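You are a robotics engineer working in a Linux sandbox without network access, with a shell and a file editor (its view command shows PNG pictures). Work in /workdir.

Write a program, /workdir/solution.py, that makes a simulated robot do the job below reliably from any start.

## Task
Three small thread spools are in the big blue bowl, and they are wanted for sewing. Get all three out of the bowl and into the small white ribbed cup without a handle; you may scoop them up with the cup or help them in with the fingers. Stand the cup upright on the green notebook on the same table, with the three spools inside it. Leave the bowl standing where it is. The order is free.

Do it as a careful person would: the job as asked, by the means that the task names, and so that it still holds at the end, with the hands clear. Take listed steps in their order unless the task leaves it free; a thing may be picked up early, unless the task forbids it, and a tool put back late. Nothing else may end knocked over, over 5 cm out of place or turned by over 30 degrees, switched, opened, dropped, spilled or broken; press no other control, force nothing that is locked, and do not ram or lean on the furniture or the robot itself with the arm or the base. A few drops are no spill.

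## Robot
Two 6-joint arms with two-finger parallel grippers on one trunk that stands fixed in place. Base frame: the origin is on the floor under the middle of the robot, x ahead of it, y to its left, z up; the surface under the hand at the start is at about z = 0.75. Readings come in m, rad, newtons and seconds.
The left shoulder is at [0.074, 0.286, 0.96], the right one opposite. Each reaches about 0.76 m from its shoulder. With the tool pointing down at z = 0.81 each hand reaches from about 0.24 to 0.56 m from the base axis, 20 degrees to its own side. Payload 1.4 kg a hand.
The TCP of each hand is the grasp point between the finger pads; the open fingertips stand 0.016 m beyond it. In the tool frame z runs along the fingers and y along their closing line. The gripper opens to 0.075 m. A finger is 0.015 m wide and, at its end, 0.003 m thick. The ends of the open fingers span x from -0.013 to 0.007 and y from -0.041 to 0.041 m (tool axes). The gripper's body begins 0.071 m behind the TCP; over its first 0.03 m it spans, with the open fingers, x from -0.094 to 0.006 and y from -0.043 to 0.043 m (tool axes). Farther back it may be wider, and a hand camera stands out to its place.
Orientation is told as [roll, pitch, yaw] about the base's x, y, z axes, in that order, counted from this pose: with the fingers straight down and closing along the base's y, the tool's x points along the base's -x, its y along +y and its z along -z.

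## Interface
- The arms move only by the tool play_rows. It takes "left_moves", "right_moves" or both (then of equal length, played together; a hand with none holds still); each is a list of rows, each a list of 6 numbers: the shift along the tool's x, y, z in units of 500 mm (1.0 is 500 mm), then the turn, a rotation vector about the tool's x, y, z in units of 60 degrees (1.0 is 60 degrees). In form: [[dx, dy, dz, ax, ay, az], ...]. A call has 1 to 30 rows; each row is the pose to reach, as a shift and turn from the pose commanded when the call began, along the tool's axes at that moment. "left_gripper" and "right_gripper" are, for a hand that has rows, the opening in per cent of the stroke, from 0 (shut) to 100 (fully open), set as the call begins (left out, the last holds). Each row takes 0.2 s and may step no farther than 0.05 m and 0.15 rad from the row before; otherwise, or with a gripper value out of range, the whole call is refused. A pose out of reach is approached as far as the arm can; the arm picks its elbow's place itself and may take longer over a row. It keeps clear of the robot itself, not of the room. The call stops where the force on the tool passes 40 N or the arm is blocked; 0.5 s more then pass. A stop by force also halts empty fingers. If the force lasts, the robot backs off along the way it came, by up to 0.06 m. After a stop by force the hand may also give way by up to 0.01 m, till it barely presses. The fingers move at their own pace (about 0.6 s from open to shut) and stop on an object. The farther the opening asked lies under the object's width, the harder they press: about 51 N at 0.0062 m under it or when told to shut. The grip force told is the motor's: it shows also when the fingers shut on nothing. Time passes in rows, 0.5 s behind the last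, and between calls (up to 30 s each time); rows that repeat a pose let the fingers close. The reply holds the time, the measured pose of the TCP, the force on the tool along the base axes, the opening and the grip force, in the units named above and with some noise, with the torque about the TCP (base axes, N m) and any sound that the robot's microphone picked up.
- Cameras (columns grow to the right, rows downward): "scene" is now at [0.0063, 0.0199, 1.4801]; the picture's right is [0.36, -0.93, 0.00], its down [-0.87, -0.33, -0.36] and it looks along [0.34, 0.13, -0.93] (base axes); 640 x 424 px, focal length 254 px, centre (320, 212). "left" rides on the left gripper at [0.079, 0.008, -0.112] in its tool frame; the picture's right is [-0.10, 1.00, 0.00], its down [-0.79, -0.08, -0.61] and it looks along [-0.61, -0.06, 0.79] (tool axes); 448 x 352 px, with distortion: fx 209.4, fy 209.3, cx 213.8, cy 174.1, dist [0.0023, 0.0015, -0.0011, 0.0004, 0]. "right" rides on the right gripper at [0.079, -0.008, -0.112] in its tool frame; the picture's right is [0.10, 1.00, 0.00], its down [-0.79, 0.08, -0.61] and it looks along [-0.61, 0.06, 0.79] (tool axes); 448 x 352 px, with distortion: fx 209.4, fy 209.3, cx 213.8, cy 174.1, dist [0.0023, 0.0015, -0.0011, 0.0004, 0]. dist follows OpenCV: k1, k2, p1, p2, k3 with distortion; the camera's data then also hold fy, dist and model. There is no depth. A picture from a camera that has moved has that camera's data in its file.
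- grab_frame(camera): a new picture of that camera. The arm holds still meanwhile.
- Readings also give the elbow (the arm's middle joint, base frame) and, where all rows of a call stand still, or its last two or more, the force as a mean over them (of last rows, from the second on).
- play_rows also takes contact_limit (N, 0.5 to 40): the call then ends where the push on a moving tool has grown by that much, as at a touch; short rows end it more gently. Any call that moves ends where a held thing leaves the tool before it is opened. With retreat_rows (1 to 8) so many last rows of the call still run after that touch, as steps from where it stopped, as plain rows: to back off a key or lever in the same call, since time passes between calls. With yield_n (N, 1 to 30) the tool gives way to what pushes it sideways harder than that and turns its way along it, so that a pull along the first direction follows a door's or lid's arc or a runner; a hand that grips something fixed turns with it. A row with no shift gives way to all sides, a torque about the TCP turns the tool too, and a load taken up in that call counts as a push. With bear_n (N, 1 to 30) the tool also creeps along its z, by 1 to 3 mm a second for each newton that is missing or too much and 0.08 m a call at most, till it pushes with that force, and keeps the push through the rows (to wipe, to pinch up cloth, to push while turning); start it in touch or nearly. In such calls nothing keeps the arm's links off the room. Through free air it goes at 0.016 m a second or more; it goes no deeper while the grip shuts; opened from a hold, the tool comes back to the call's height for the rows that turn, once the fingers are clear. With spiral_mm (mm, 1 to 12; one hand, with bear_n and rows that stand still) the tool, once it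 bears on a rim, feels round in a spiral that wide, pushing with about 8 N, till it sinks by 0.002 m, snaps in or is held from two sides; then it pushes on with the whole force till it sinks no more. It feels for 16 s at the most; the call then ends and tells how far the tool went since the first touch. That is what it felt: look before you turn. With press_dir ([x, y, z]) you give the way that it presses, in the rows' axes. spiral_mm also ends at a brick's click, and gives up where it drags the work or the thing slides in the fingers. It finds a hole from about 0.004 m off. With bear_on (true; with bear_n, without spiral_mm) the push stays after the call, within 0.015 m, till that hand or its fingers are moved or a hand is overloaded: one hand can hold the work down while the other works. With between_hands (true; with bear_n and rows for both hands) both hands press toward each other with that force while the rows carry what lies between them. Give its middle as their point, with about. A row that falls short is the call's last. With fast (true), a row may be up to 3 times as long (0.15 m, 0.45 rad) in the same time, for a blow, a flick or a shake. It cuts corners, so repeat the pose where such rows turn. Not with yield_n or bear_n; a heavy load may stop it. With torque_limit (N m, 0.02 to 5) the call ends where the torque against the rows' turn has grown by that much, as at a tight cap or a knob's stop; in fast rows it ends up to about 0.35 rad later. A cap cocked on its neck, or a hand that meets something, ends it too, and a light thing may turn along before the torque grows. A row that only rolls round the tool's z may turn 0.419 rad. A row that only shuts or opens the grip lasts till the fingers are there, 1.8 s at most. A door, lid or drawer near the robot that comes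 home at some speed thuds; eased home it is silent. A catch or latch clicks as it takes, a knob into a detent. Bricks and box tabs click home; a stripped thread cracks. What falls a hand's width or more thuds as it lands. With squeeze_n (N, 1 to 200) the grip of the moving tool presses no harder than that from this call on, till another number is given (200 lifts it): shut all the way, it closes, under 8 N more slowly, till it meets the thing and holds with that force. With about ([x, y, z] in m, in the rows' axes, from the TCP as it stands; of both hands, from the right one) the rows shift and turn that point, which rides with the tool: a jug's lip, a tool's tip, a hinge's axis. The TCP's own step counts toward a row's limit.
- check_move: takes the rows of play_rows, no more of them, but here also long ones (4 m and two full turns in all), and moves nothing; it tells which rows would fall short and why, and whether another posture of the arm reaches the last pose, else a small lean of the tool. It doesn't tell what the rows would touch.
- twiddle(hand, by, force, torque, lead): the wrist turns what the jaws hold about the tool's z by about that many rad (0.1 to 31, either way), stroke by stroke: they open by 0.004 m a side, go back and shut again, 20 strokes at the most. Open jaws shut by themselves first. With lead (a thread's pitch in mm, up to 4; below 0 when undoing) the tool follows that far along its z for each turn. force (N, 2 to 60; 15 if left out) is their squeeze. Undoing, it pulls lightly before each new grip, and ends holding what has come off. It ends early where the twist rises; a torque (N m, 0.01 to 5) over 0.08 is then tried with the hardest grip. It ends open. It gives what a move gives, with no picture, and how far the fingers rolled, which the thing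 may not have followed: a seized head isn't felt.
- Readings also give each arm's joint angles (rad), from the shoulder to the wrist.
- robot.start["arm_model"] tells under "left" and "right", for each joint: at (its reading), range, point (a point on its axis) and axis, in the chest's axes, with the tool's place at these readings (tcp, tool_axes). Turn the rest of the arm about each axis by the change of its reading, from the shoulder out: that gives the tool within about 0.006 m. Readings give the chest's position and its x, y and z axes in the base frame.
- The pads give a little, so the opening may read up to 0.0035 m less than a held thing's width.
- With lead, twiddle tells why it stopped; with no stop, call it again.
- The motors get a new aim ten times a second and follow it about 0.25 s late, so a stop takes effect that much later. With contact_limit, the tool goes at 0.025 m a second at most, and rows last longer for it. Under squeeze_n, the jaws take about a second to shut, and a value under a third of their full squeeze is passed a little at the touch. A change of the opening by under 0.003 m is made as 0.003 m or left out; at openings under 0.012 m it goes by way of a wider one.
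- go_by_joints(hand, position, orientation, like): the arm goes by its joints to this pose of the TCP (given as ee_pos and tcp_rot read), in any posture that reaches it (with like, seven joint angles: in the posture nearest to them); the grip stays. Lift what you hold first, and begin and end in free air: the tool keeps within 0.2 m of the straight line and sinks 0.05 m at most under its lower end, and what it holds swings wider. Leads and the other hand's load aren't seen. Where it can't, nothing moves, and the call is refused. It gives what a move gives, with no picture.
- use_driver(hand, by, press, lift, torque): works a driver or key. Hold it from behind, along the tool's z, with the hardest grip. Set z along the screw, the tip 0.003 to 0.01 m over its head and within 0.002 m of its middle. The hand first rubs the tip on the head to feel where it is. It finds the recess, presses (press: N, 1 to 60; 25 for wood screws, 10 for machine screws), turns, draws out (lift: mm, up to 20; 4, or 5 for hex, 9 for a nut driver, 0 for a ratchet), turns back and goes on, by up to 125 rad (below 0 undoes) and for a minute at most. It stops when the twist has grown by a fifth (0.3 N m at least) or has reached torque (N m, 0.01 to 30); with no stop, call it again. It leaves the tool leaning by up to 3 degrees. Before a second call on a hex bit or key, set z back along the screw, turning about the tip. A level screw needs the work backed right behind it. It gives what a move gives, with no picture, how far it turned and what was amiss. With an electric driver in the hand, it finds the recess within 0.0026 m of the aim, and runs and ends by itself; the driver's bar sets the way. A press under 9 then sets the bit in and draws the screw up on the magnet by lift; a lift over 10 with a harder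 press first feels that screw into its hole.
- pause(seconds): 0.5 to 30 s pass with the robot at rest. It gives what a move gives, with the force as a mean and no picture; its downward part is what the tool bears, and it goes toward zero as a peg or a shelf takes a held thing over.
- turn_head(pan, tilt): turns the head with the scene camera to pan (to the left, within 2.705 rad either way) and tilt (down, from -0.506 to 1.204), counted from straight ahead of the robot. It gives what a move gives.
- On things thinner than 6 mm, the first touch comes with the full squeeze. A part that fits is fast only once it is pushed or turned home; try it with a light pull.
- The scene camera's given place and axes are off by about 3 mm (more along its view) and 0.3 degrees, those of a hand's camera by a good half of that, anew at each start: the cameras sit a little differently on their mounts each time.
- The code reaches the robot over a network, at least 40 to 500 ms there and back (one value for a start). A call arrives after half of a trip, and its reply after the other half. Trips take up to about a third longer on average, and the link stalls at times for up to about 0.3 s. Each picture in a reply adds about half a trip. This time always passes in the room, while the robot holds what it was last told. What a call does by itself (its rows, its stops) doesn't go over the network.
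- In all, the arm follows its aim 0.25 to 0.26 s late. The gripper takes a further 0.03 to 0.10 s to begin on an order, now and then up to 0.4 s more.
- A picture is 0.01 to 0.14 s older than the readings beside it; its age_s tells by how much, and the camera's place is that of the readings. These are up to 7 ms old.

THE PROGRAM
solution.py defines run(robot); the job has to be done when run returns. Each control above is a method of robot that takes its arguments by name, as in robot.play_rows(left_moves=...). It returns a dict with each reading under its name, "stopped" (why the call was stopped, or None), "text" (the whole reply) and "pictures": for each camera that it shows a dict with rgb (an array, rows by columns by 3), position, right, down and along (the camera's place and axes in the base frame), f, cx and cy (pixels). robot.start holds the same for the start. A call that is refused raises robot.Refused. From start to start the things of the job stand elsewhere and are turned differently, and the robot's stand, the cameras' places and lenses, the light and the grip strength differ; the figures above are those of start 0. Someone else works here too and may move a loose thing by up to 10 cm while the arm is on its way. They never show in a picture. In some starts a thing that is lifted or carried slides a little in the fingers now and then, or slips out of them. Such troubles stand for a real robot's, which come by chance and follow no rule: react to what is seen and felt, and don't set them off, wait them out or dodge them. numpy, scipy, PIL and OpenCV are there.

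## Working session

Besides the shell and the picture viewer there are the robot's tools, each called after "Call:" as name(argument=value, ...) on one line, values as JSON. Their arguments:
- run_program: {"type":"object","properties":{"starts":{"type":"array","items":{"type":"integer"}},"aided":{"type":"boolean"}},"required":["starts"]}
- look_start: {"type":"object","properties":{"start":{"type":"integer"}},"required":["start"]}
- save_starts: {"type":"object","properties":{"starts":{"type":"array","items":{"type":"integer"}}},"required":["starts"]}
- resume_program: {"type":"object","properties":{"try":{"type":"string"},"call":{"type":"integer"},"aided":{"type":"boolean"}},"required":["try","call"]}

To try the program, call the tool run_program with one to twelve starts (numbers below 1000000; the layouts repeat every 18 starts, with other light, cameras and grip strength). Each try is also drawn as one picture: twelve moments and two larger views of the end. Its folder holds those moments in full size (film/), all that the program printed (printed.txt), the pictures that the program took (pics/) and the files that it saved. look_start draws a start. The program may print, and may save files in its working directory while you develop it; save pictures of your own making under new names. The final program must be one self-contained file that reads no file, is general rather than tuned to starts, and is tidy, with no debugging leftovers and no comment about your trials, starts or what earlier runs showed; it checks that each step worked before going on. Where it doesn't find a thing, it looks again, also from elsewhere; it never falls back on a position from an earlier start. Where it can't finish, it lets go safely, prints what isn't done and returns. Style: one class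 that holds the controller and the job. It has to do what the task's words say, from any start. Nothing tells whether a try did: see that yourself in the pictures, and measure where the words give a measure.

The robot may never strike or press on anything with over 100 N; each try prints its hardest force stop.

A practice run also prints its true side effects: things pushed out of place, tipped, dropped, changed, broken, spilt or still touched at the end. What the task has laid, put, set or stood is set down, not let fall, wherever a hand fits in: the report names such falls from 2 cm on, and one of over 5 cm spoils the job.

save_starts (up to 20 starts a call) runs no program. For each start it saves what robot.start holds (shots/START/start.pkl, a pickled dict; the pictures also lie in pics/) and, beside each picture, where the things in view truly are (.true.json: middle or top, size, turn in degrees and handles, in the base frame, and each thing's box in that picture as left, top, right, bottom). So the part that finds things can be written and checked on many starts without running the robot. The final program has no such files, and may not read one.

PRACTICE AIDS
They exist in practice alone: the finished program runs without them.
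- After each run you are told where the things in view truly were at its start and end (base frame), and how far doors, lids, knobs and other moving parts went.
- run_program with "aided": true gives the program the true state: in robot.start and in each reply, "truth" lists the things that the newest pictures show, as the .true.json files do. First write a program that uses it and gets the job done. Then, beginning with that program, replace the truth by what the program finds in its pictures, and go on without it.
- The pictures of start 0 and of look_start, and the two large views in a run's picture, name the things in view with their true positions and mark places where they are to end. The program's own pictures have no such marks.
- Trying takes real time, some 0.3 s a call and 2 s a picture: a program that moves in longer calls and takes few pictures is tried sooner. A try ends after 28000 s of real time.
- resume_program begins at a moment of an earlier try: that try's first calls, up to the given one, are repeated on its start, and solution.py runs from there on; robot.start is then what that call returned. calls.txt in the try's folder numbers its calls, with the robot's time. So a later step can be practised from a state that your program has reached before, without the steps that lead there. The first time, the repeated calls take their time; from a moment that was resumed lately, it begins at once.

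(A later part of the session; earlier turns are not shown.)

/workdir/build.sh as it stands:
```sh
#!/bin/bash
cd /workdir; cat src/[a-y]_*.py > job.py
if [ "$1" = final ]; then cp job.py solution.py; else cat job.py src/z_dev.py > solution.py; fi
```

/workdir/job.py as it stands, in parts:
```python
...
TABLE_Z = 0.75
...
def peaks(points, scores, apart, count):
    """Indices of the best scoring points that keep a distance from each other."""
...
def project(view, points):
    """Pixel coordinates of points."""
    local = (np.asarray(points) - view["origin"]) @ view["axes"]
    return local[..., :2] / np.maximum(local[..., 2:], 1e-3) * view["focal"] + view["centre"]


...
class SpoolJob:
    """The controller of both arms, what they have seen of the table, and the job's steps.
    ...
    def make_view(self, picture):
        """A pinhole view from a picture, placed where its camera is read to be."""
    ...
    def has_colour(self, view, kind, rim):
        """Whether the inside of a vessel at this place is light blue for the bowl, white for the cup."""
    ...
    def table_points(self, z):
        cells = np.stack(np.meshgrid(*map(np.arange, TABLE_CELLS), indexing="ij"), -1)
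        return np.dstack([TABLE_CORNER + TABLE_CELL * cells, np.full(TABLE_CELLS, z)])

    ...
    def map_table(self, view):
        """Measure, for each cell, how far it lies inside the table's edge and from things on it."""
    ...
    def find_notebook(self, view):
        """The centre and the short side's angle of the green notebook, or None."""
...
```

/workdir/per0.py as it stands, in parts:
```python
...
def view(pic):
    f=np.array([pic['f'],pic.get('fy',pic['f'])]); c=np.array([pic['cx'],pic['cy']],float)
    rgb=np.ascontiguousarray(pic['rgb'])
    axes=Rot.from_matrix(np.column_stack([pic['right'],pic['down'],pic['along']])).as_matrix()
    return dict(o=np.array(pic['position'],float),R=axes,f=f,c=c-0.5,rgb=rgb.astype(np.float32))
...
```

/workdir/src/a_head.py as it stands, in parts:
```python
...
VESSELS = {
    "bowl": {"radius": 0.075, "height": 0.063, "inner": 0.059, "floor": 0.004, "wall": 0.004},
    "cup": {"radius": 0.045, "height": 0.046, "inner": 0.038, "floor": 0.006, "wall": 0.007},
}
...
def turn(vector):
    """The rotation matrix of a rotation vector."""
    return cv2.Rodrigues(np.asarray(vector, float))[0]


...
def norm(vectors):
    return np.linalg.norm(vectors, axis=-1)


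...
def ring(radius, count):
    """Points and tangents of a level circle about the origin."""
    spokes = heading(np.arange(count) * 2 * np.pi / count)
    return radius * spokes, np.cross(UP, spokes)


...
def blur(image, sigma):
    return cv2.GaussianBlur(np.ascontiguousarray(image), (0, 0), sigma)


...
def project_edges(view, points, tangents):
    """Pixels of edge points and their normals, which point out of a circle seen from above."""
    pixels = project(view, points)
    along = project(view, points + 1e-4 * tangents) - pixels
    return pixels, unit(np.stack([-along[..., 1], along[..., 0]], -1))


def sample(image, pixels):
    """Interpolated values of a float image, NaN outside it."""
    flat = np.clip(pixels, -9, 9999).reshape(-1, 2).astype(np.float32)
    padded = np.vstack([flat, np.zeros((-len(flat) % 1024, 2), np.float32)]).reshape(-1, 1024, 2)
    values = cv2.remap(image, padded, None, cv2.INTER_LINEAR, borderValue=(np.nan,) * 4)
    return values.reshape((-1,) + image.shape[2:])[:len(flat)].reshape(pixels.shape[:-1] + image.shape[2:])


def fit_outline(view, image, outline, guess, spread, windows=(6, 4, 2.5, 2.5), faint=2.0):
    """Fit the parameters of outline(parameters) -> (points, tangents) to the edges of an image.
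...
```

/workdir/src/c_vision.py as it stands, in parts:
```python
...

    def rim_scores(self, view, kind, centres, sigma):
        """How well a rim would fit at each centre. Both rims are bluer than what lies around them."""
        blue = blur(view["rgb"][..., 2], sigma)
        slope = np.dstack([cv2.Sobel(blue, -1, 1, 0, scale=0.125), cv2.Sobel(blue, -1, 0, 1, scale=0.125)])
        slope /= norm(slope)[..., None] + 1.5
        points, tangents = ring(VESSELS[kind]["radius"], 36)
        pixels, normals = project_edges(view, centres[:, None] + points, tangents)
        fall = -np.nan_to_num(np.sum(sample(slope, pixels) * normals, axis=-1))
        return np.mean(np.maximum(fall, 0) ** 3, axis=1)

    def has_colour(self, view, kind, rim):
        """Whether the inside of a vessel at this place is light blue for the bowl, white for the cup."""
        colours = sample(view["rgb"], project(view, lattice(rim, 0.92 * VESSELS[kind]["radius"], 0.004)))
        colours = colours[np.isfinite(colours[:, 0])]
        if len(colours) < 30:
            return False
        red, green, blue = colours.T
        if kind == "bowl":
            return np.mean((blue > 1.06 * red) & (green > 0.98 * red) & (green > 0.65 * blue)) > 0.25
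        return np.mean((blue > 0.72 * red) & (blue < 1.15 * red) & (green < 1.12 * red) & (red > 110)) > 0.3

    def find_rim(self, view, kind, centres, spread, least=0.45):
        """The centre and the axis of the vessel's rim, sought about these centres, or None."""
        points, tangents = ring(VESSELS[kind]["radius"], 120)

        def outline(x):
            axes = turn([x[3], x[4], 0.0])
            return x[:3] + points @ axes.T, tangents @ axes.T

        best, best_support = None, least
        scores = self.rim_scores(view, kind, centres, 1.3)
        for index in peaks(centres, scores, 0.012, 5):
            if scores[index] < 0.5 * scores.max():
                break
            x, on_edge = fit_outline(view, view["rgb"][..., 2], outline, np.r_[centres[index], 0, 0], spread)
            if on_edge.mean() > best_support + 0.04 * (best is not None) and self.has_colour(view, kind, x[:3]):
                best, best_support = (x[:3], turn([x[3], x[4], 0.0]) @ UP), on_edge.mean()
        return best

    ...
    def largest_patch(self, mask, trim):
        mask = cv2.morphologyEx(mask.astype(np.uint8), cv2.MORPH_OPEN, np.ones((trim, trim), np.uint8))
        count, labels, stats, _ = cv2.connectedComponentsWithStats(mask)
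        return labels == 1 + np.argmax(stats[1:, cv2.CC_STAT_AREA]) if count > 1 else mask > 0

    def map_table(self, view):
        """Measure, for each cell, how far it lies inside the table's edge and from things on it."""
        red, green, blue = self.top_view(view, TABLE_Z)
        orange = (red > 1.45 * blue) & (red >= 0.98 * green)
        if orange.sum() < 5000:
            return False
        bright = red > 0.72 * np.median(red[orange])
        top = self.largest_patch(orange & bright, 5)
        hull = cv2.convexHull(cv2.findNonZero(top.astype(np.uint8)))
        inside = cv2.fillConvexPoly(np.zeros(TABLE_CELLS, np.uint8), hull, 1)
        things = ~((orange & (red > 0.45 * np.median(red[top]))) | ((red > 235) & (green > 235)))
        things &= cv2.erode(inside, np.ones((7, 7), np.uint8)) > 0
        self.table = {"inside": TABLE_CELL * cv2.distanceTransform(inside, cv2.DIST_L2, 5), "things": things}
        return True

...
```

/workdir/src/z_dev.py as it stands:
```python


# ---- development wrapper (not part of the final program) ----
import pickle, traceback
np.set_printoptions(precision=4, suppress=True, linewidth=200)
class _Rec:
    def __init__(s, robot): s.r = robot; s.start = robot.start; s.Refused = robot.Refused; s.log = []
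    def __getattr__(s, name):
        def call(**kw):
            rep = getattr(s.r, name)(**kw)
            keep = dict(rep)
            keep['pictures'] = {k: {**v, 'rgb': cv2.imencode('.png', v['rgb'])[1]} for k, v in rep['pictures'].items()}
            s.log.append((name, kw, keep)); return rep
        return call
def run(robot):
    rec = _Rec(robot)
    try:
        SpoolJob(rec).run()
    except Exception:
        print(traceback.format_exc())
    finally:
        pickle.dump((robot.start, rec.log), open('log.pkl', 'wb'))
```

```bash
cd /workdir && cat src/d_job.py; cat t_survey.py; cat mont.py
```

```text
    # ------------------------------------------------------------------ planning

    def hand_points(self, opening):
        """Points on the fingers, the gripper's body and the camera, in the tool frame."""
        points = [CAMERA_POINT + 0.02 * (2 * np.array(corner) - 1) for corner in np.ndindex(2, 2, 2)]
        for rise, thickness in ((0, 0.003), (0.007, 0.004), (0.014, 0.0055), (0.021, 0.007), (0.028, 0.01),
                                (0.036, 0.014), (0.047, 0.021), (0.06, 0.028)):
            for x in np.linspace(0.006, -0.004 - rise, 5):
                for y in (opening / 2, opening / 2 + thickness):
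                    points += [(x, y, 0.016 - rise), (x, -y, 0.016 - rise)]
        return np.array(points)

    def wall_gap(self, points, kind):
        """The distance of points from a vessel's wall."""
        vessel, rim = VESSELS[kind], self.rims[kind]
        half = vessel["wall"] / 2
        top = np.array([vessel["radius"] - half, -half])
        down = np.array([vessel["inner"] + half, vessel["floor"] - vessel["height"]]) - top
        offset = np.stack([norm((points - rim)[..., :2]), points[..., 2] - rim[2]], -1) - top
        return norm(offset - np.clip(offset @ down / (down @ down), 0, 1)[..., None] * down) - half

    def spool_gap(self, points, spool):
        """The distance of points from a spool; negative inside it."""
        along = (points - spool[0]) @ spool[1]
        across = norm(points - spool[0] - along[..., None] * spool[1])
        beyond = np.stack([np.abs(along) - SPOOL_HALF, across - SPOOL_RADIUS], -1)
        return norm(np.maximum(beyond, 0)) + np.minimum(beyond.max(axis=-1), 0)

    def hand_gap(self, pose, opening, spools, kinds=("bowl", "cup")):
        """How close the hand at a pose comes to these spools and vessels."""
        points = pose[0] + self.hand_points(opening) @ pose[1].T
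        gaps = [self.wall_gap(points, kind) for kind in kinds] + [self.spool_gap(points, s) for s in spools]
        return min(gap.min() for gap in gaps)

    def first_reachable(self, hand, options, lift):
        """Of (cost, pose, ...) options, the cheapest whose pose can be reached, also when lifted."""
        for option in sorted(options, key=lambda option: option[0]):
            position, axes = option[1]
            if self.reaches(hand, position + lift * UP, axes) and self.reaches(hand, position, axes):
                return option
        return None

    def room(self):
        """A map of how far the cup's centre is from anything that the carried cup could touch."""
        points = self.table_points(TABLE_Z)
        things = self.table["things"] & (self.notebook_margin(points) < -0.02)
        for kind, vessel in VESSELS.items():
            things &= norm((points - self.table[kind])[..., :2]) > vessel["radius"] + 0.06
        things = cv2.morphologyEx(things.astype(np.uint8), cv2.MORPH_OPEN, np.ones((2, 2), np.uint8))
        room = TABLE_CELL * cv2.distanceTransform(1 - things, cv2.DIST_L2, 5)
        from_bowl = norm((points - self.rims["bowl"])[..., :2]) - BOWL["radius"]
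        return (np.minimum(room, from_bowl) - CUP["radius"]).astype(np.float32)

    def loading_place(self):
        """A free place on the table, near the bowl and within easy reach of both hands."""
        points = self.table_points(TABLE_Z)[::2, ::2].reshape(-1, 3)
        slack = np.minimum.reduce([self.on_map(self.room(), points) - 0.004,
                                   self.on_map(self.table["inside"], points) - CUP["radius"] + 0.012,
                                   -self.notebook_margin(points) - CUP["radius"]])
        cost = 20 * np.maximum(0.018 - slack, 0) + norm((points - self.rims["bowl"])[:, :2])
        for hand, easy in (("right", 0.44), ("left", 0.5)):
            distance = self.distance(hand, points)
            cost += 2 * np.maximum(distance - easy, 0) + 2 * np.maximum(0.33 - distance, 0)
        return points[np.argmin(cost)]

    def cup_route(self, start, goal):
        """Points from start to goal along which the cup stays over the table and clear of things."""
        bends = lattice((start + goal) / 2, 0.3, 0.012)
        parts = np.linspace(0, 1, 30)[:, None, None]
        tracks = np.concatenate([(1 - parts) ** 2 * start + 2 * parts * (1 - parts) * bends + parts ** 2 * goal])
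        tight = np.maximum(0.025 - self.on_map(self.room(), tracks), 0)
        overhang = np.maximum(0.04 - self.on_map(self.table["inside"], tracks), 0)
        length = norm(np.diff(tracks, axis=0)).sum(axis=0)
        cost = length + 3000 * np.mean(tight ** 2, axis=0) + 1000 * np.mean(overhang ** 2, axis=0)
        return tracks[[0, 5, 10, 15, 20, 25, 29], np.argmin(cost)]

    def packed_spools(self):
        return [(self.rims["cup"] + centre, axis) for centre, axis in self.packed]

    def next_slot(self, hand):
        """Where the next spool is to stand, from the cup's centre, leaving room for the rest and a finger."""
        rim, random = self.rims["cup"], np.random.default_rng(0)
        side = heading(self.azimuth("left", rim) + np.pi / 2)
        gap = bearing(-side if side @ (self.rims["bowl"] - rim) > 0 else side)
        count = max(1, SPOOL_COUNT - len(self.packed))
        angles = random.uniform(-np.pi, np.pi, (40000, count))
        slots = heading(angles) * random.uniform(0.018, 0.0215, (40000, count, 1))
        height = CUP["floor"] - CUP["height"] + SPOOL_HALF
        slack = [CUP["inner"] + 0.001 - SPOOL_RADIUS - norm(slots).max(axis=1)]
        slack += [norm(slots[:, i] - slots[:, j]) - 2 * SPOOL_RADIUS for i in range(count) for j in range(i)]
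        slack += [(self.spool_gap(slots + height * UP, spool) - SPOOL_RADIUS).min(axis=1) for spool in self.packed]
        finger = 0.03 - SPOOL_RADIUS - (slots @ heading(gap)).max(axis=1)
        best = slots[np.argmax(np.min(slack, axis=0) + 0.3 * np.minimum(finger - 0.01, 0))]
        return best[np.argmin(best @ heading(gap))] + height * UP

    # ------------------------------------------------------------------ looking closely

    def look_into(self, hand, kind, swing=0.0):
        """Take the empty hand to where it sees a whole vessel. Returns the corrected view, or None."""
        for _ in range(2):
            rim = self.rims[kind]
            back = VESSELS[kind]["radius"] * 0.6
            yaw = self.azimuth(hand, rim) + swing
            axes = tool_axes(yaw, self.easy_tilt(hand, rim - (back - 0.02) * heading(yaw), 0.1))
            position = self.drawn_in(hand, rim - back * heading(yaw) + 0.075 * UP, axes)
            self.travel(hand, position, axes, 0.05)
            view = self.hand_view(hand)
            if not self.anchor(hand, view, kind):
                return None
            if norm(self.rims[kind] - rim) < 0.025:
                break
        return view

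    # ------------------------------------------------------------------ moving the cup

    def plan_pinch(self, hand, goal):
        """The pose in which to pinch the cup's wall, with the room that the fingers then have."""
        rim, spools, options = self.rims["cup"], self.packed_spools(), []
        azimuth = self.azimuth(hand, rim)
        least = max(self.easy_tilt(hand, rim, 0.25), self.easy_tilt(hand, goal, 0.25))
        for swing in np.arange(-1.6, 1.61, 0.1):
            for side in (1, -1):
                for tilt in (least, least + 0.12, least + 0.25):
                    axes = tool_axes(azimuth + swing, tilt)
                    outward = side * axes[:, 1]
                    position = rim + 0.041 * outward - 0.013 * UP - axes @ PINCH_POINT
                    gap = self.hand_gap((position, axes), 0.016, spools, ("bowl",))
                    cost = 400 * max(0.012 - gap, 0) + 0.6 * abs(swing) + 2 * (tilt - least)
                    cost += 5 * (self.distance(hand, position) - self.distance(hand, rim))
                    options.append((cost, (position, axes), gap))
        return self.first_reachable(hand, options, 0.055)

    def take_cup(self, hand, goal):
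        """Pinch the cup's wall. Returns whether the wall is between the fingers."""
        if self.look_into(hand, "cup") is None:
            return False
        plan = self.plan_pinch(hand, goal)
        if plan is None:
            return False
        offset, axes = plan[1][0] - self.rims["cup"], plan[1][1]
        self.travel(hand, self.rims["cup"] + offset + 0.055 * UP, axes, 0.016)
        for rise in (0.03, 0.0):
            rim = self.rims["cup"]
            if not self.anchor(hand, self.hand_view(hand), "cup", 0.015) or norm(self.rims["cup"] - rim) > 0:
                return False
            left = self.settle(hand, rim + offset + rise * UP, axes)
        if norm(left) > 0.006:
            self.nudge(hand, 0.05 * UP)
            return False
        return 0.002 < self.grip(hand, 0.0) < 0.014

    def carry_cup(self, hand, goal):
        """Take the cup to a place on the table or the notebook and stand it there."""
        if not self.take_cup(hand, goal):
            self.let_go(hand, 0.016)
            return False
        start, (position, axes) = self.rims["cup"], self.pose(hand)
        offset, rest = position - start, goal + CUP["height"] * UP
        height = max(start[2], rest[2]) + 0.018
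        self.settle(hand, at_height(start, height) + offset, within=0.003, tries=3)
        view = self.hand_view(hand)
        print("held cup", self.find_rim(view, "cup", lattice(self.pose(hand)[0] - offset, 0.02, 0.003, (-0.01, 0, 0.01)), [0.02, 0.02, 0.02, 0.1, 0.1]), self.pose(hand)[0] - offset)
        lag = self.aim[hand][0] - self.read_pose(hand)[0]
        poses = []
        for point in self.cup_route(at_height(start, height), at_height(goal, height))[1:]:
            swing = turn((self.azimuth(hand, point) - self.azimuth(hand, start)) * UP)
            poses.append((point + swing @ offset + 0.7 * at_height((0, 0), lag[2]), swing @ axes))
        self.move(hand, poses, 0.02)
        offset = swing @ offset
        view = self.hand_view(hand)
        print("held cup", self.find_rim(view, "cup", lattice(self.pose(hand)[0] - offset, 0.02, 0.003, (-0.01, 0, 0.01)), [0.02, 0.02, 0.02, 0.1, 0.1]), self.pose(hand)[0] - offset)
        print(self.settle(hand, rest + offset - 0.01 * UP, within=0.002))
        self.rims["cup"] = at_height(self.pose(hand)[0] - offset, rest[2])
        self.packed = [(swing @ centre, swing @ axis) for centre, axis in self.packed]
        self.let_go(hand, 0.016)
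        return True

    def let_go(self, hand, opening):
        """Open the jaws and rise straight up."""
        self.grip(hand, opening)
        position, axes = self.pose(hand)
        self.move(hand, [(position + 0.055 * UP, axes)], 0.015)

    # ------------------------------------------------------------------ moving spools

    def plan_pick(self, hand, spool, others):
        """The pose in which to take a standing spool by its top."""
        centre, options = spool[0], []
        azimuth, least = self.azimuth(hand, centre), self.easy_tilt(hand, centre, 0.25)
        for swing in np.arange(-1.6, 1.61, 0.2):
            for tilt in (least, least + 0.1, least + 0.2):
                axes = tool_axes(azimuth + swing, tilt)
                position = centre + (SPOOL_HALF - 0.01) * UP - axes @ PINCH_POINT
                gap = self.hand_gap((position, axes), 0.04, others)
                options.append((300 * max(0.006 - gap, 0) + 0.5 * abs(swing) + 3 * (tilt - least), (position, axes), gap))
        return self.first_reachable(hand, options, 0.078)

    def pick_spool(self, hand):
        """Take a spool from the bowl. Returns it in the tool frame, or None."""
        view = self.look_into(hand, "bowl")
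        spools = [] if view is None else self.standing_spools(view, "bowl")
        plans = [(self.plan_pick(hand, spool, [s for s in spools if s is not spool]), spool) for spool in spools]
        plans = [(plan, spool) for plan, spool in plans if plan is not None]
        if not plans:
            return None
        plan, spool = min(plans, key=lambda pair: pair[0][0])
        print(len(spools), "spools", spool[0], "gap", plan[2])
        offset, axes = plan[1][0] - spool[0], plan[1][1]
        self.travel(hand, spool[0] + offset + 0.055 * UP, axes, 0.0405)
        for rise in (0.026, 0.0):
            view = self.hand_view(hand)
            if not self.anchor(hand, view, "bowl", 0.015):
                return None
            near = [s for s in self.standing_spools(view, "bowl") if norm(s[0] - spool[0]) < 0.012]
            if not near:
                return None
            spool = near[0]
            left = self.settle(hand, spool[0] + offset + rise * UP, axes, 0.0015)
        if norm(left) > 0.006 or not 0.02 < self.grip(hand, 0.0) < 0.032:
            self.let_go(hand, 0.04)
            return None
        position, axes = self.pose(hand)
        return (spool[0] - position) @ axes * [1, 0, 1], UP @ axes

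    def plan_place(self, hand, held, slot):
        """The pose in which the held spool stands in its slot."""
        target, spools, options = self.rims["cup"] + slot, self.packed_spools(), []
        tilt = np.arctan2(-held[1][0], -held[1][2])
        for swing in np.arange(-1.8, 1.81, 0.1):
            axes = tool_axes(self.azimuth(hand, target) + swing, tilt)
            position = target - axes @ held[0]
            gap = self.hand_gap((position, axes), 0.037, spools)
            options.append((300 * max(0.006 - gap, 0) + 0.5 * abs(swing), (position, axes), gap))
        return self.first_reachable(hand, options, 0.075)

    def place_spool(self, hand, held):
        """Lift the held spool out of the bowl and stand it in the cup."""
        slot = self.next_slot(hand)
        plan = self.plan_place(hand, held, slot)
        print("slot", slot, "gap", plan[2], "held", held)
        position, axes = self.pose(hand)
        self.move(hand, [(position + 0.078 * UP, axes)], 0.02)
        axes = plan[1][1]
        self.move(hand, [(at_height(plan[1][0], position[2] + 0.078), axes), (plan[1][0] + 0.058 * UP, axes)], 0.025)
        for rise in (0.05, 0.028, -0.001):
            view = self.hand_view(hand)
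            seen = self.anchor(hand, view, "cup", 0.015)
            found = self.held_spool(hand, view, held)
            print("seen", seen, "held", found)
            held = found or held
            position = self.rims["cup"] + slot + rise * UP - self.pose(hand)[1] @ held[0]
            left = self.settle(hand, position, axes)
            print("left", left)
        self.let_go(hand, 0.037)
        view = self.look_into(hand, "cup")
        self.packed = [(centre - self.rims["cup"], axis) for centre, axis in self.standing_spools(view, "cup")]
        print("packed", [c for c, a in self.packed])

    # ------------------------------------------------------------------ the job

    def run(self):
        for hand in HANDS:
            self.hand_view(hand, self.robot.start["pictures"][hand])
        self.survey()
        self.table.update(self.rims)
        print(self.rims, self.notebook)
        place = self.loading_place()
        print("place", place)
        self.carry_cup("right", place)
        for _ in range(3):
            held = self.pick_spool("right")
            if held is not None:
                self.place_spool("right", held)
        self.carry_cup("left", self.notebook[0])
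        self.survey()
        print(self.rims, self.notebook)


def run(robot):
    SpoolJob(robot).run()
import pickle,numpy as np,cv2,time,json
from job import *
np.set_printoptions(precision=4,suppress=True)
class R: pass
tiles=[]
for s in (0,1,16,17):
    r=R(); r.start=pickle.load(open(f'shots/{s}/start.pkl','rb')); j=SpoolJob(r)
    log=pickle.load(open(f'runs/003_start{s}/log.pkl','rb'))
    pics=[rep['pictures']['scene'] for t,rep in log if 'scene' in rep['pictures']]
    tr={t['name']:t['centre'] for t in json.load(open(f'shots/{s}/pics/000_scene.true.json'))['things']}
    for pic in pics[:2]:
        t=time.time(); v=j.make_view(pic); j.map_table(v); j.notebook=j.find_notebook(v)
        for k in ('bowl','cup'): j.rims[k]=j.find_vessel(v,k)
        j.table.update(j.rims)
        pl=j.loading_place()
        print(s,(j.notebook[0]-tr['notebook'])[:2],(j.rims['bowl']-tr['washing bowl'])[:2],(j.rims['cup']-tr['sorting dish'])[:2],pl,time.time()-t)
    im=np.dstack(j.top_view(v,TABLE_Z)[::-1]).astype(np.uint8).copy()
    im[(j.table['inside']>0)&(j.table['inside']<0.005)]=(0,255,0); im[np.abs(j.room())<0.002]=(255,0,0)
    for a,b in ((j.rims['cup'],pl),(pl,j.notebook[0])):
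        for p in j.cup_route(a,b): cv2.circle(im,tuple(np.round((p[:2]-TABLE_CORNER)/TABLE_CELL).astype(int)[::-1].tolist()),2,(0,0,255),-1)
    tiles.append(cv2.resize(im[::-1,::-1],None,fx=2,fy=2))
    t=time.time();p=j.plan_pinch('right',pl);print(p[0],p[1][0],p[2],time.time()-t)
cv2.imwrite('/tmp/m.png',np.vstack([np.hstack(tiles[:2]),np.hstack(tiles[2:])]))
import sys,cv2,numpy as np
def mont(files,out,cols=3,scale=1.0):
    ims=[cv2.imread(f) for f in files]
    ims=[cv2.resize(i,None,fx=scale,fy=scale,interpolation=cv2.INTER_CUBIC if scale>1 else cv2.INTER_AREA) for i in ims]
    h=max(i.shape[0] for i in ims);w=max(i.shape[1] for i in ims)
    rows=(len(ims)+cols-1)//cols
    M=np.zeros((rows*h,cols*w,3),np.uint8)
    for k,i in enumerate(ims):
        cv2.putText(i,files[k][-32:],(3,12),0,0.4,(0,255,255),1)
        M[k//cols*h:k//cols*h+i.shape[0],k%cols*w:k%cols*w+i.shape[1]]=i
    cv2.imwrite(out,M)
if __name__=='__main__':
    mont(sys.argv[4:],sys.argv[1],int(sys.argv[2]),float(sys.argv[3]))
```

```bash
cd /workdir && ls runs/003_start0 runs/003_start0/pics; python - <<'E'
import pickle,cv2,numpy as np
ims=[]
for s in (0,1,16,17):
    log=pickle.load(open(f'runs/003_start{s}/log.pkl','rb'))
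    pics=[(t,rep['pictures']['scene']) for t,rep in log if 'scene' in rep['pictures']]
    print(s,[t for t,p in pics])
    ims.append(pics[0][1]['rgb'][...,::-1])
cv2.imwrite('/tmp/m.png',np.vstack([np.hstack(ims[:2]),np.hstack(ims[2:])]))
E
```

```text
runs/003_start0:
calls.txt
film
film.png
log.pkl
pics
printed.txt
solution.py

runs/003_start0/pics:
000_left.json
000_left.png
000_right.json
000_right.png
000_scene.json
000_scene.png
005_scene.json
005_scene.png
007_scene.json
007_scene.png
009_scene.json
009_scene.png
011_scene.json
011_scene.png
013_scene.json
013_scene.png
017_left.json
017_left.png
019_left.json
019_left.png
022_left.json
022_left.png
0 ['grab scene', 'grab scene', 'grab scene', 'grab scene', 'grab scene']
1 ['grab scene', 'grab scene', 'grab scene', 'grab scene', 'grab scene']
16 ['grab scene', 'grab scene', 'grab scene', 'grab scene', 'grab scene']
17 ['grab scene', 'grab scene', 'grab scene', 'grab scene', 'grab scene']
```

View /tmp/m.png

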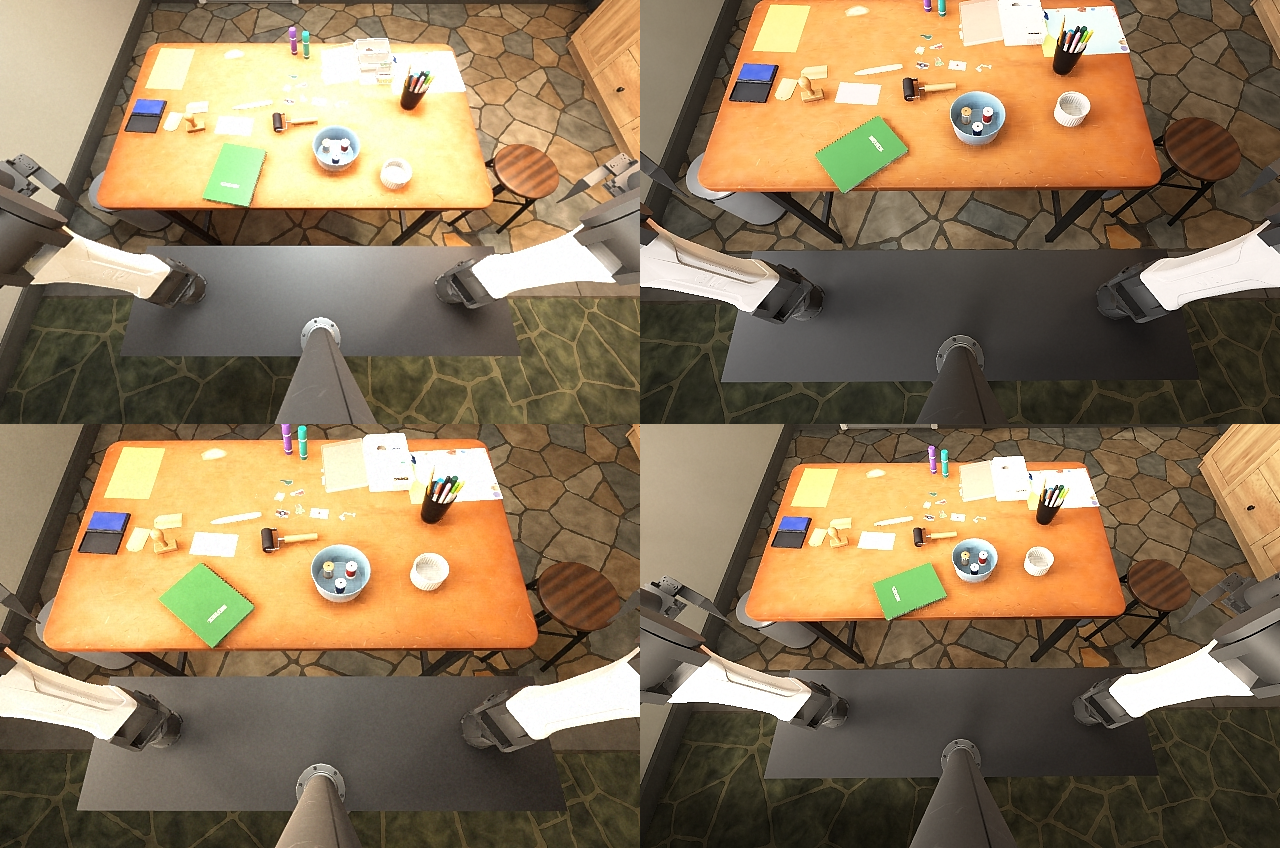

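```bash
cd /workdir && python - <<'E'
import pickle,cv2,numpy as np,json
from job import *
rows=[]
class R: pass
for s in (0,1,16,17):
    r=R(); r.start=pickle.load(open(f'shots/{s}/start.pkl','rb')); j=SpoolJob(r)
    log=pickle.load(open(f'runs/003_start{s}/log.pkl','rb'))
    pics=[rep['pictures']['scene'] for t,rep in log if 'scene' in rep['pictures']]
    tr={t['name']:t['centre'] for t in json.load(open(f'shots/{s}/pics/000_scene.true.json'))['things']}
    v=j.make_view(pics[0]); row=[]
    for n in ('washing bowl','sorting dish'):
        u=np.round(project(v,np.array(tr[n]))).astype(int); h=40 if n[0]=='w' else 28
        c=pics[0]['rgb'][u[1]-h:u[1]+h,u[0]-h:u[0]+h].astype(np.float32)
        R_,G,B=np.moveaxis(c,-1,0)
        for ch in (c[...,::-1],np.dstack([B]*3),np.dstack([np.clip(170+ (B-R_),0,255)]*3)):
            row.append(cv2.resize(ch.astype(np.uint8),(240,240),interpolation=cv2.INTER_CUBIC))
    rows.append(np.hstack(row))
cv2.imwrite('/tmp/m.png',np.vstack(rows))
E
```

```text
(no output)
```

View /tmp/m.png

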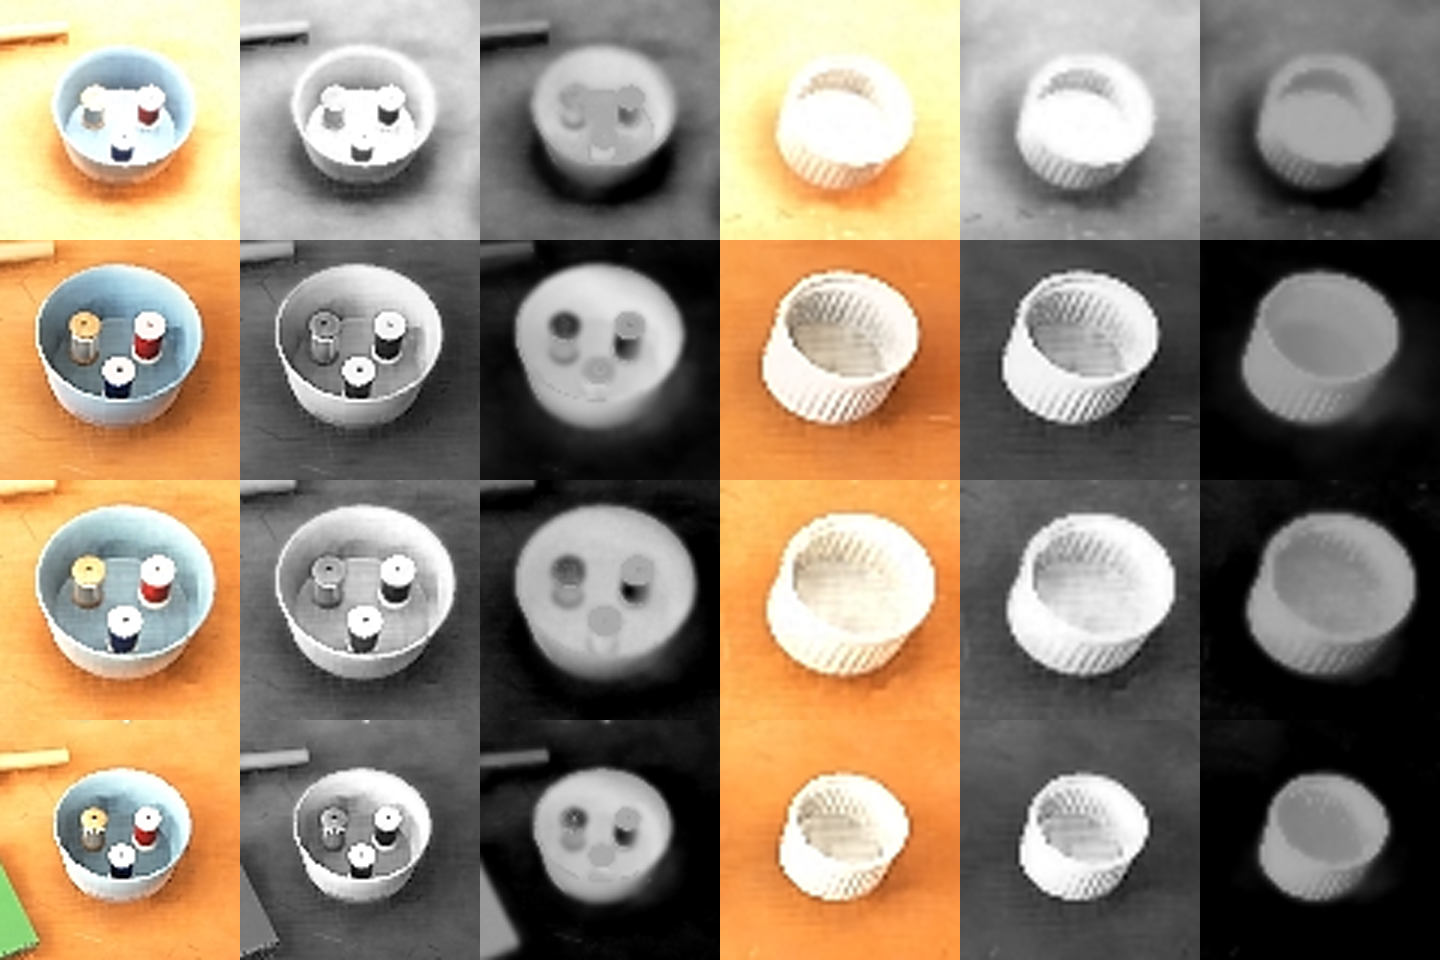

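```bash
cd /workdir && python - <<'E'
import re
p='src/c_vision.py'; s=open(p).read()
a=s.index("    def rim_scores"); b=s.index("    def has_colour")
s=s[:a]+'''    def silhouette(self, view, kind, centres, count, axes=np.eye(3)):
        """The outline of a vessel: its rim, but its foot wherever the outer wall faces the camera."""
        vessel = VESSELS[kind]
        spokes, tangents = (vectors @ axes.T for vectors in ring(1.0, count))
        rim = centres[..., None, :] + vessel["radius"] * spokes
        down = (vessel["foot"] - vessel["radius"]) * spokes - vessel["height"] * axes[:, 2]
        facing = np.sum((view["origin"] - rim) * np.cross(down, tangents), axis=-1) > 0
        return rim + facing[..., None] * down, tangents

    def blueness(self, view):
        """An image in which both vessels stand out from the table and the notebook at any exposure."""
        red, green, blue = np.moveaxis(view["rgb"], -1, 0)
        return blue - 0.7 * np.maximum(red, green)

    def rim_scores(self, view, kind, centres):
        """How well a vessel's outline would fit at each centre."""
        image = blur(self.blueness(view), 1.3)
        slope = np.dstack([cv2.Sobel(image, -1, 1, 0, scale=0.125), cv2.Sobel(image, -1, 0, 1, scale=0.125)])
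        slope /= norm(slope)[..., None] + 2.0
        pixels, normals = project_edges(view, *self.silhouette(view, kind, centres, 36))
        fall = -np.nan_to_num(np.sum(sample(slope, pixels) * normals, axis=-1))
        return np.mean(np.maximum(fall, 0) ** 3, axis=1)

'''+s[b:]
s=s.replace('''        points, tangents = ring(VESSELS[kind]["radius"], 120)

        def outline(x):
            axes = turn([x[3], x[4], 0.0])
            return x[:3] + points @ axes.T, tangents @ axes.T

        best, best_support = None, least
        scores = self.rim_scores(view, kind, centres, 1.3)
''','''
        def outline(x):
            return self.silhouette(view, kind, x[:3], 120, turn([x[3], x[4], 0.0]))

        best, best_support = None, least
        scores = self.rim_scores(view, kind, centres)
''')
s=s.replace('''            if scores[index] < 0.5 * scores.max():
                break
            x, on_edge = fit_outline(view, view["rgb"][..., 2], outline''','''            if scores[index] < 0.7 * scores.max():
                break
            x, on_edge = fit_outline(view, self.blueness(view), outline''')
open(p,'w').write(s)
p='src/a_head.py'; s=open(p).read()
s=s.replace('"radius": 0.075, "height": 0.063,','"radius": 0.075, "foot": 0.061, "height": 0.063,').replace('"radius": 0.045, "height": 0.046,','"radius": 0.045, "foot": 0.042, "height": 0.046,')
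open(p,'w').write(s)
E
./build.sh; python t_survey.py
```

```text
Traceback (most recent call last):
  File "/workdir/t_survey.py", line 13, in <module>
    for k in ('bowl','cup'): j.rims[k]=j.find_vessel(v,k)
                                       ~~~~~~~~~~~~~^^^^^
  File "/workdir/job.py", line 545, in find_vessel
    centres = centres[norm((centres - self.rims["bowl"])[:, :2]) > 0.1]
                            ~~~~~~~~^~~~~~~~~~~~~~~~~~~
TypeError: unsupported operand type(s) for -: 'float' and 'NoneType'
```

View /tmp/m.png

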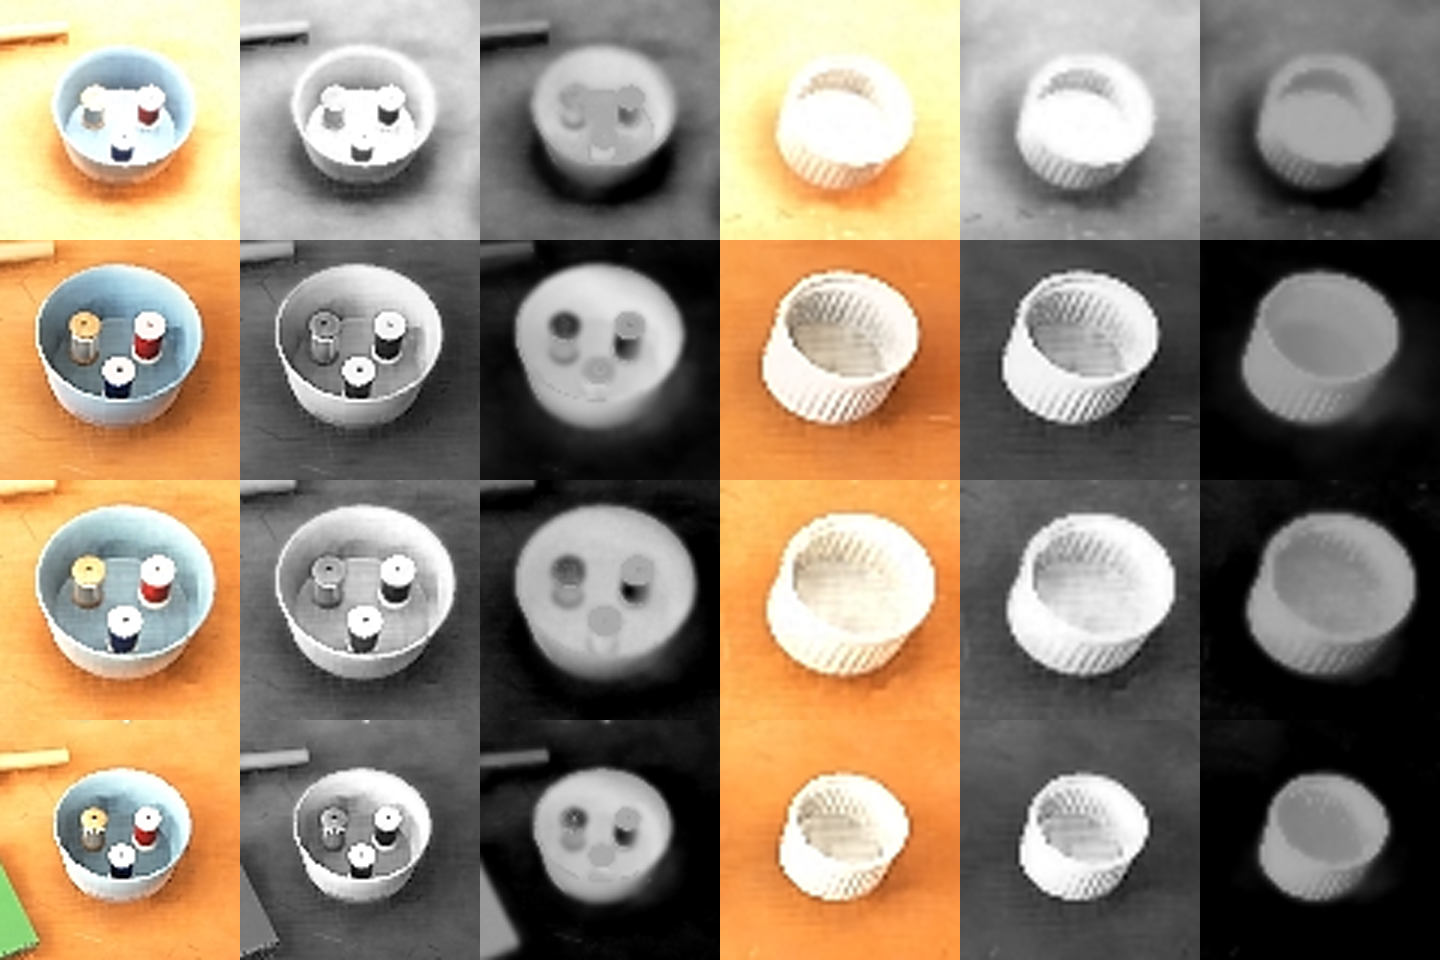

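```bash
cd /workdir && cat > /tmp/t.py <<'E'
import pickle,numpy as np,cv2,time,json,sys
sys.path.insert(0,'/workdir')
from job import *
np.set_printoptions(precision=4,suppress=True)
class R: pass
for s in (0,1,16,17):
    r=R(); r.start=pickle.load(open(f'shots/{s}/start.pkl','rb')); j=SpoolJob(r)
    log=pickle.load(open(f'runs/003_start{s}/log.pkl','rb'))
    pics=[rep['pictures']['scene'] for t,rep in log if 'scene' in rep['pictures']]
    tr={t['name']:t['centre'] for t in json.load(open(f'shots/{s}/pics/000_scene.true.json'))['things']}
    v=j.make_view(pics[0]); j.map_table(v); j.notebook=j.find_notebook(v)
    for kind,n in (('bowl','washing bowl'),('cup','sorting dish')):
        centres = j.table_points(TABLE_Z)[j.table["inside"] > 0.015]
        centres = centres[(centres[:, 0] < 0.78) & (np.abs(centres[:, 1]) < 0.62)]
        centres[:,2]+=VESSELS[kind]['height']
        sc=j.rim_scores(v,kind,centres)
        for i in peaks(centres,sc,0.03,3):
            x,on=fit_outline(v,j.blueness(v),lambda x:j.silhouette(v,kind,x[:3],120),centres[i],[.01,.01,1e-4])
            print(s,kind,(centres[i]-tr[n])[:2],round(sc[i],2),(x-tr[n])[:2],on.mean().round(2),j.has_colour(v,kind,x))
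E
python /tmp/t.py
```

```text
0 bowl [-0.048 -0.206] 0.25 [-0.0448 -0.2054] 0.39 False
0 bowl [-0.096 -0.146] 0.24 [-0.0961 -0.1413] 0.34 False
0 bowl [ 0.268 -0.386] 0.19 [ 0.2712 -0.3852] 0.22 False
0 cup [-0.001  0.002] 0.63 [ 0.0001 -0.0001] 1.0 True
0 cup [-0.065  0.102] 0.23 [-0.065   0.1025] 0.52 True
0 cup [ 0.027 -0.01 ] 0.23 [ 0.0216 -0.0054] 0.27 True
1 bowl [0.01  0.002] 0.79 [0.0082 0.0034] 1.0 True
1 bowl [0.118 0.618] 0.32 [0.109  0.6173] 0.27 False
1 bowl [0.154 0.614] 0.3 [0.1559 0.6162] 0.3 False
1 cup [0.011 0.001] 0.82 [0.0103 0.0023] 1.0 True
1 cup [0.123 0.933] 0.44 [0.1174 0.9273] 0.42 False
1 cup [0.091 0.605] 0.38 [0.0892 0.6071] 0.52 True
16 bowl [ 0.002 -0.002] 0.79 [ 0.0019 -0.0006] 0.99 True
16 bowl [0.114 0.606] 0.31 [0.1076 0.6027] 0.32 False
16 bowl [-0.062  0.358] 0.27 [-0.0606  0.3594] 0.43 False
16 cup [ 0.003 -0.003] 0.83 [ 0.0039 -0.0025] 1.0 True
16 cup [0.147 0.885] 0.41 [0.1418 0.8793] 0.33 False
16 cup [-0.005  0.201] 0.38 [-0.0048  0.2028] 0.4 True
17 bowl [0.002 0.002] 0.82 [0.0011 0.0027] 1.0 True
17 bowl [0.106 0.61 ] 0.32 [0.097  0.6103] 0.32 False
17 bowl [-0.11   0.186] 0.3 [-0.1132  0.1857] 0.42 False
17 cup [0.003 0.002] 0.84 [0.0028 0.0021] 1.0 True
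17 cup [0.135 0.878] 0.46 [0.1401 0.8857] 0.42 False
17 cup [0.011 0.19 ] 0.41 [0.0111 0.1894] 0.45 True
```

```bash
cd /workdir && python - <<'E'
p='src/c_vision.py'; s=open(p).read()
old=s[s.index("        orange = (red > 1.45"):s.index("        hull = cv2.convexHull")]
new='''        orange = (red > 1.45 * blue) & (red >= 0.98 * green)
        glare = (red > 235) & (green > 235)
        if (orange | glare).sum() < 5000:
            return False
        top = self.largest_patch((orange | glare) & (red > 0.75 * np.percentile(red, 85)), 5)
'''
s=s.replace(old,new).replace("| ((red > 235) & (green > 235)))","| glare)")
open(p,'w').write(s)
E
./build.sh; python t_survey.py
```

```text
0 [-0.0015  0.0033] [-0.      0.0004] [ 0.0001 -0.0001] [ 0.36  -0.024  0.75 ] 0.6236650943756104
0 [-0.0014  0.0037] [-0.0004  0.0005] [-0.      0.0004] [ 0.36 -0.08  0.75] 0.5191893577575684
-0.00789337648845454 [ 0.4061 -0.1979  0.7903] 0.05461770759494043 0.03940129280090332
1 [0.0015 0.0005] [0.0082 0.0034] [0.0103 0.0023] [ 0.416 -0.048  0.75 ] 0.4346160888671875
1 [0.0015 0.0002] [0.0091 0.0029] [0.011  0.0012] [ 0.416 -0.048  0.75 ] 0.43828511238098145
-0.0191761781748254 [ 0.6001 -0.2787  0.7892] 0.12137779958091534 0.04127001762390137
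16 [-0.0027 -0.0014] [ 0.0019 -0.0006] [ 0.0039 -0.0025] [0.336 0.032 0.75 ] 0.6402394771575928
16 [-0.0025 -0.0012] [ 0.0014 -0.0011] [ 0.003  -0.0032] [ 0.312 -0.024  0.75 ] 0.541440486907959
-0.009217609609589205 [ 0.4629 -0.2474  0.7903] 0.0882519584675733 0.0378572940826416
17 [-0.0006  0.0021] [0.0011 0.0027] [0.0028 0.0021] [ 0.408 -0.048  0.75 ] 0.4750025272369385
17 [-0.0018  0.0005] [0.0002 0.0015] [0.0025 0.0004] [ 0.408 -0.048  0.75 ] 0.48111557960510254
-0.01277811511890412 [ 0.5528 -0.2289  0.7901] 0.07373173889551594 0.03846263885498047
```

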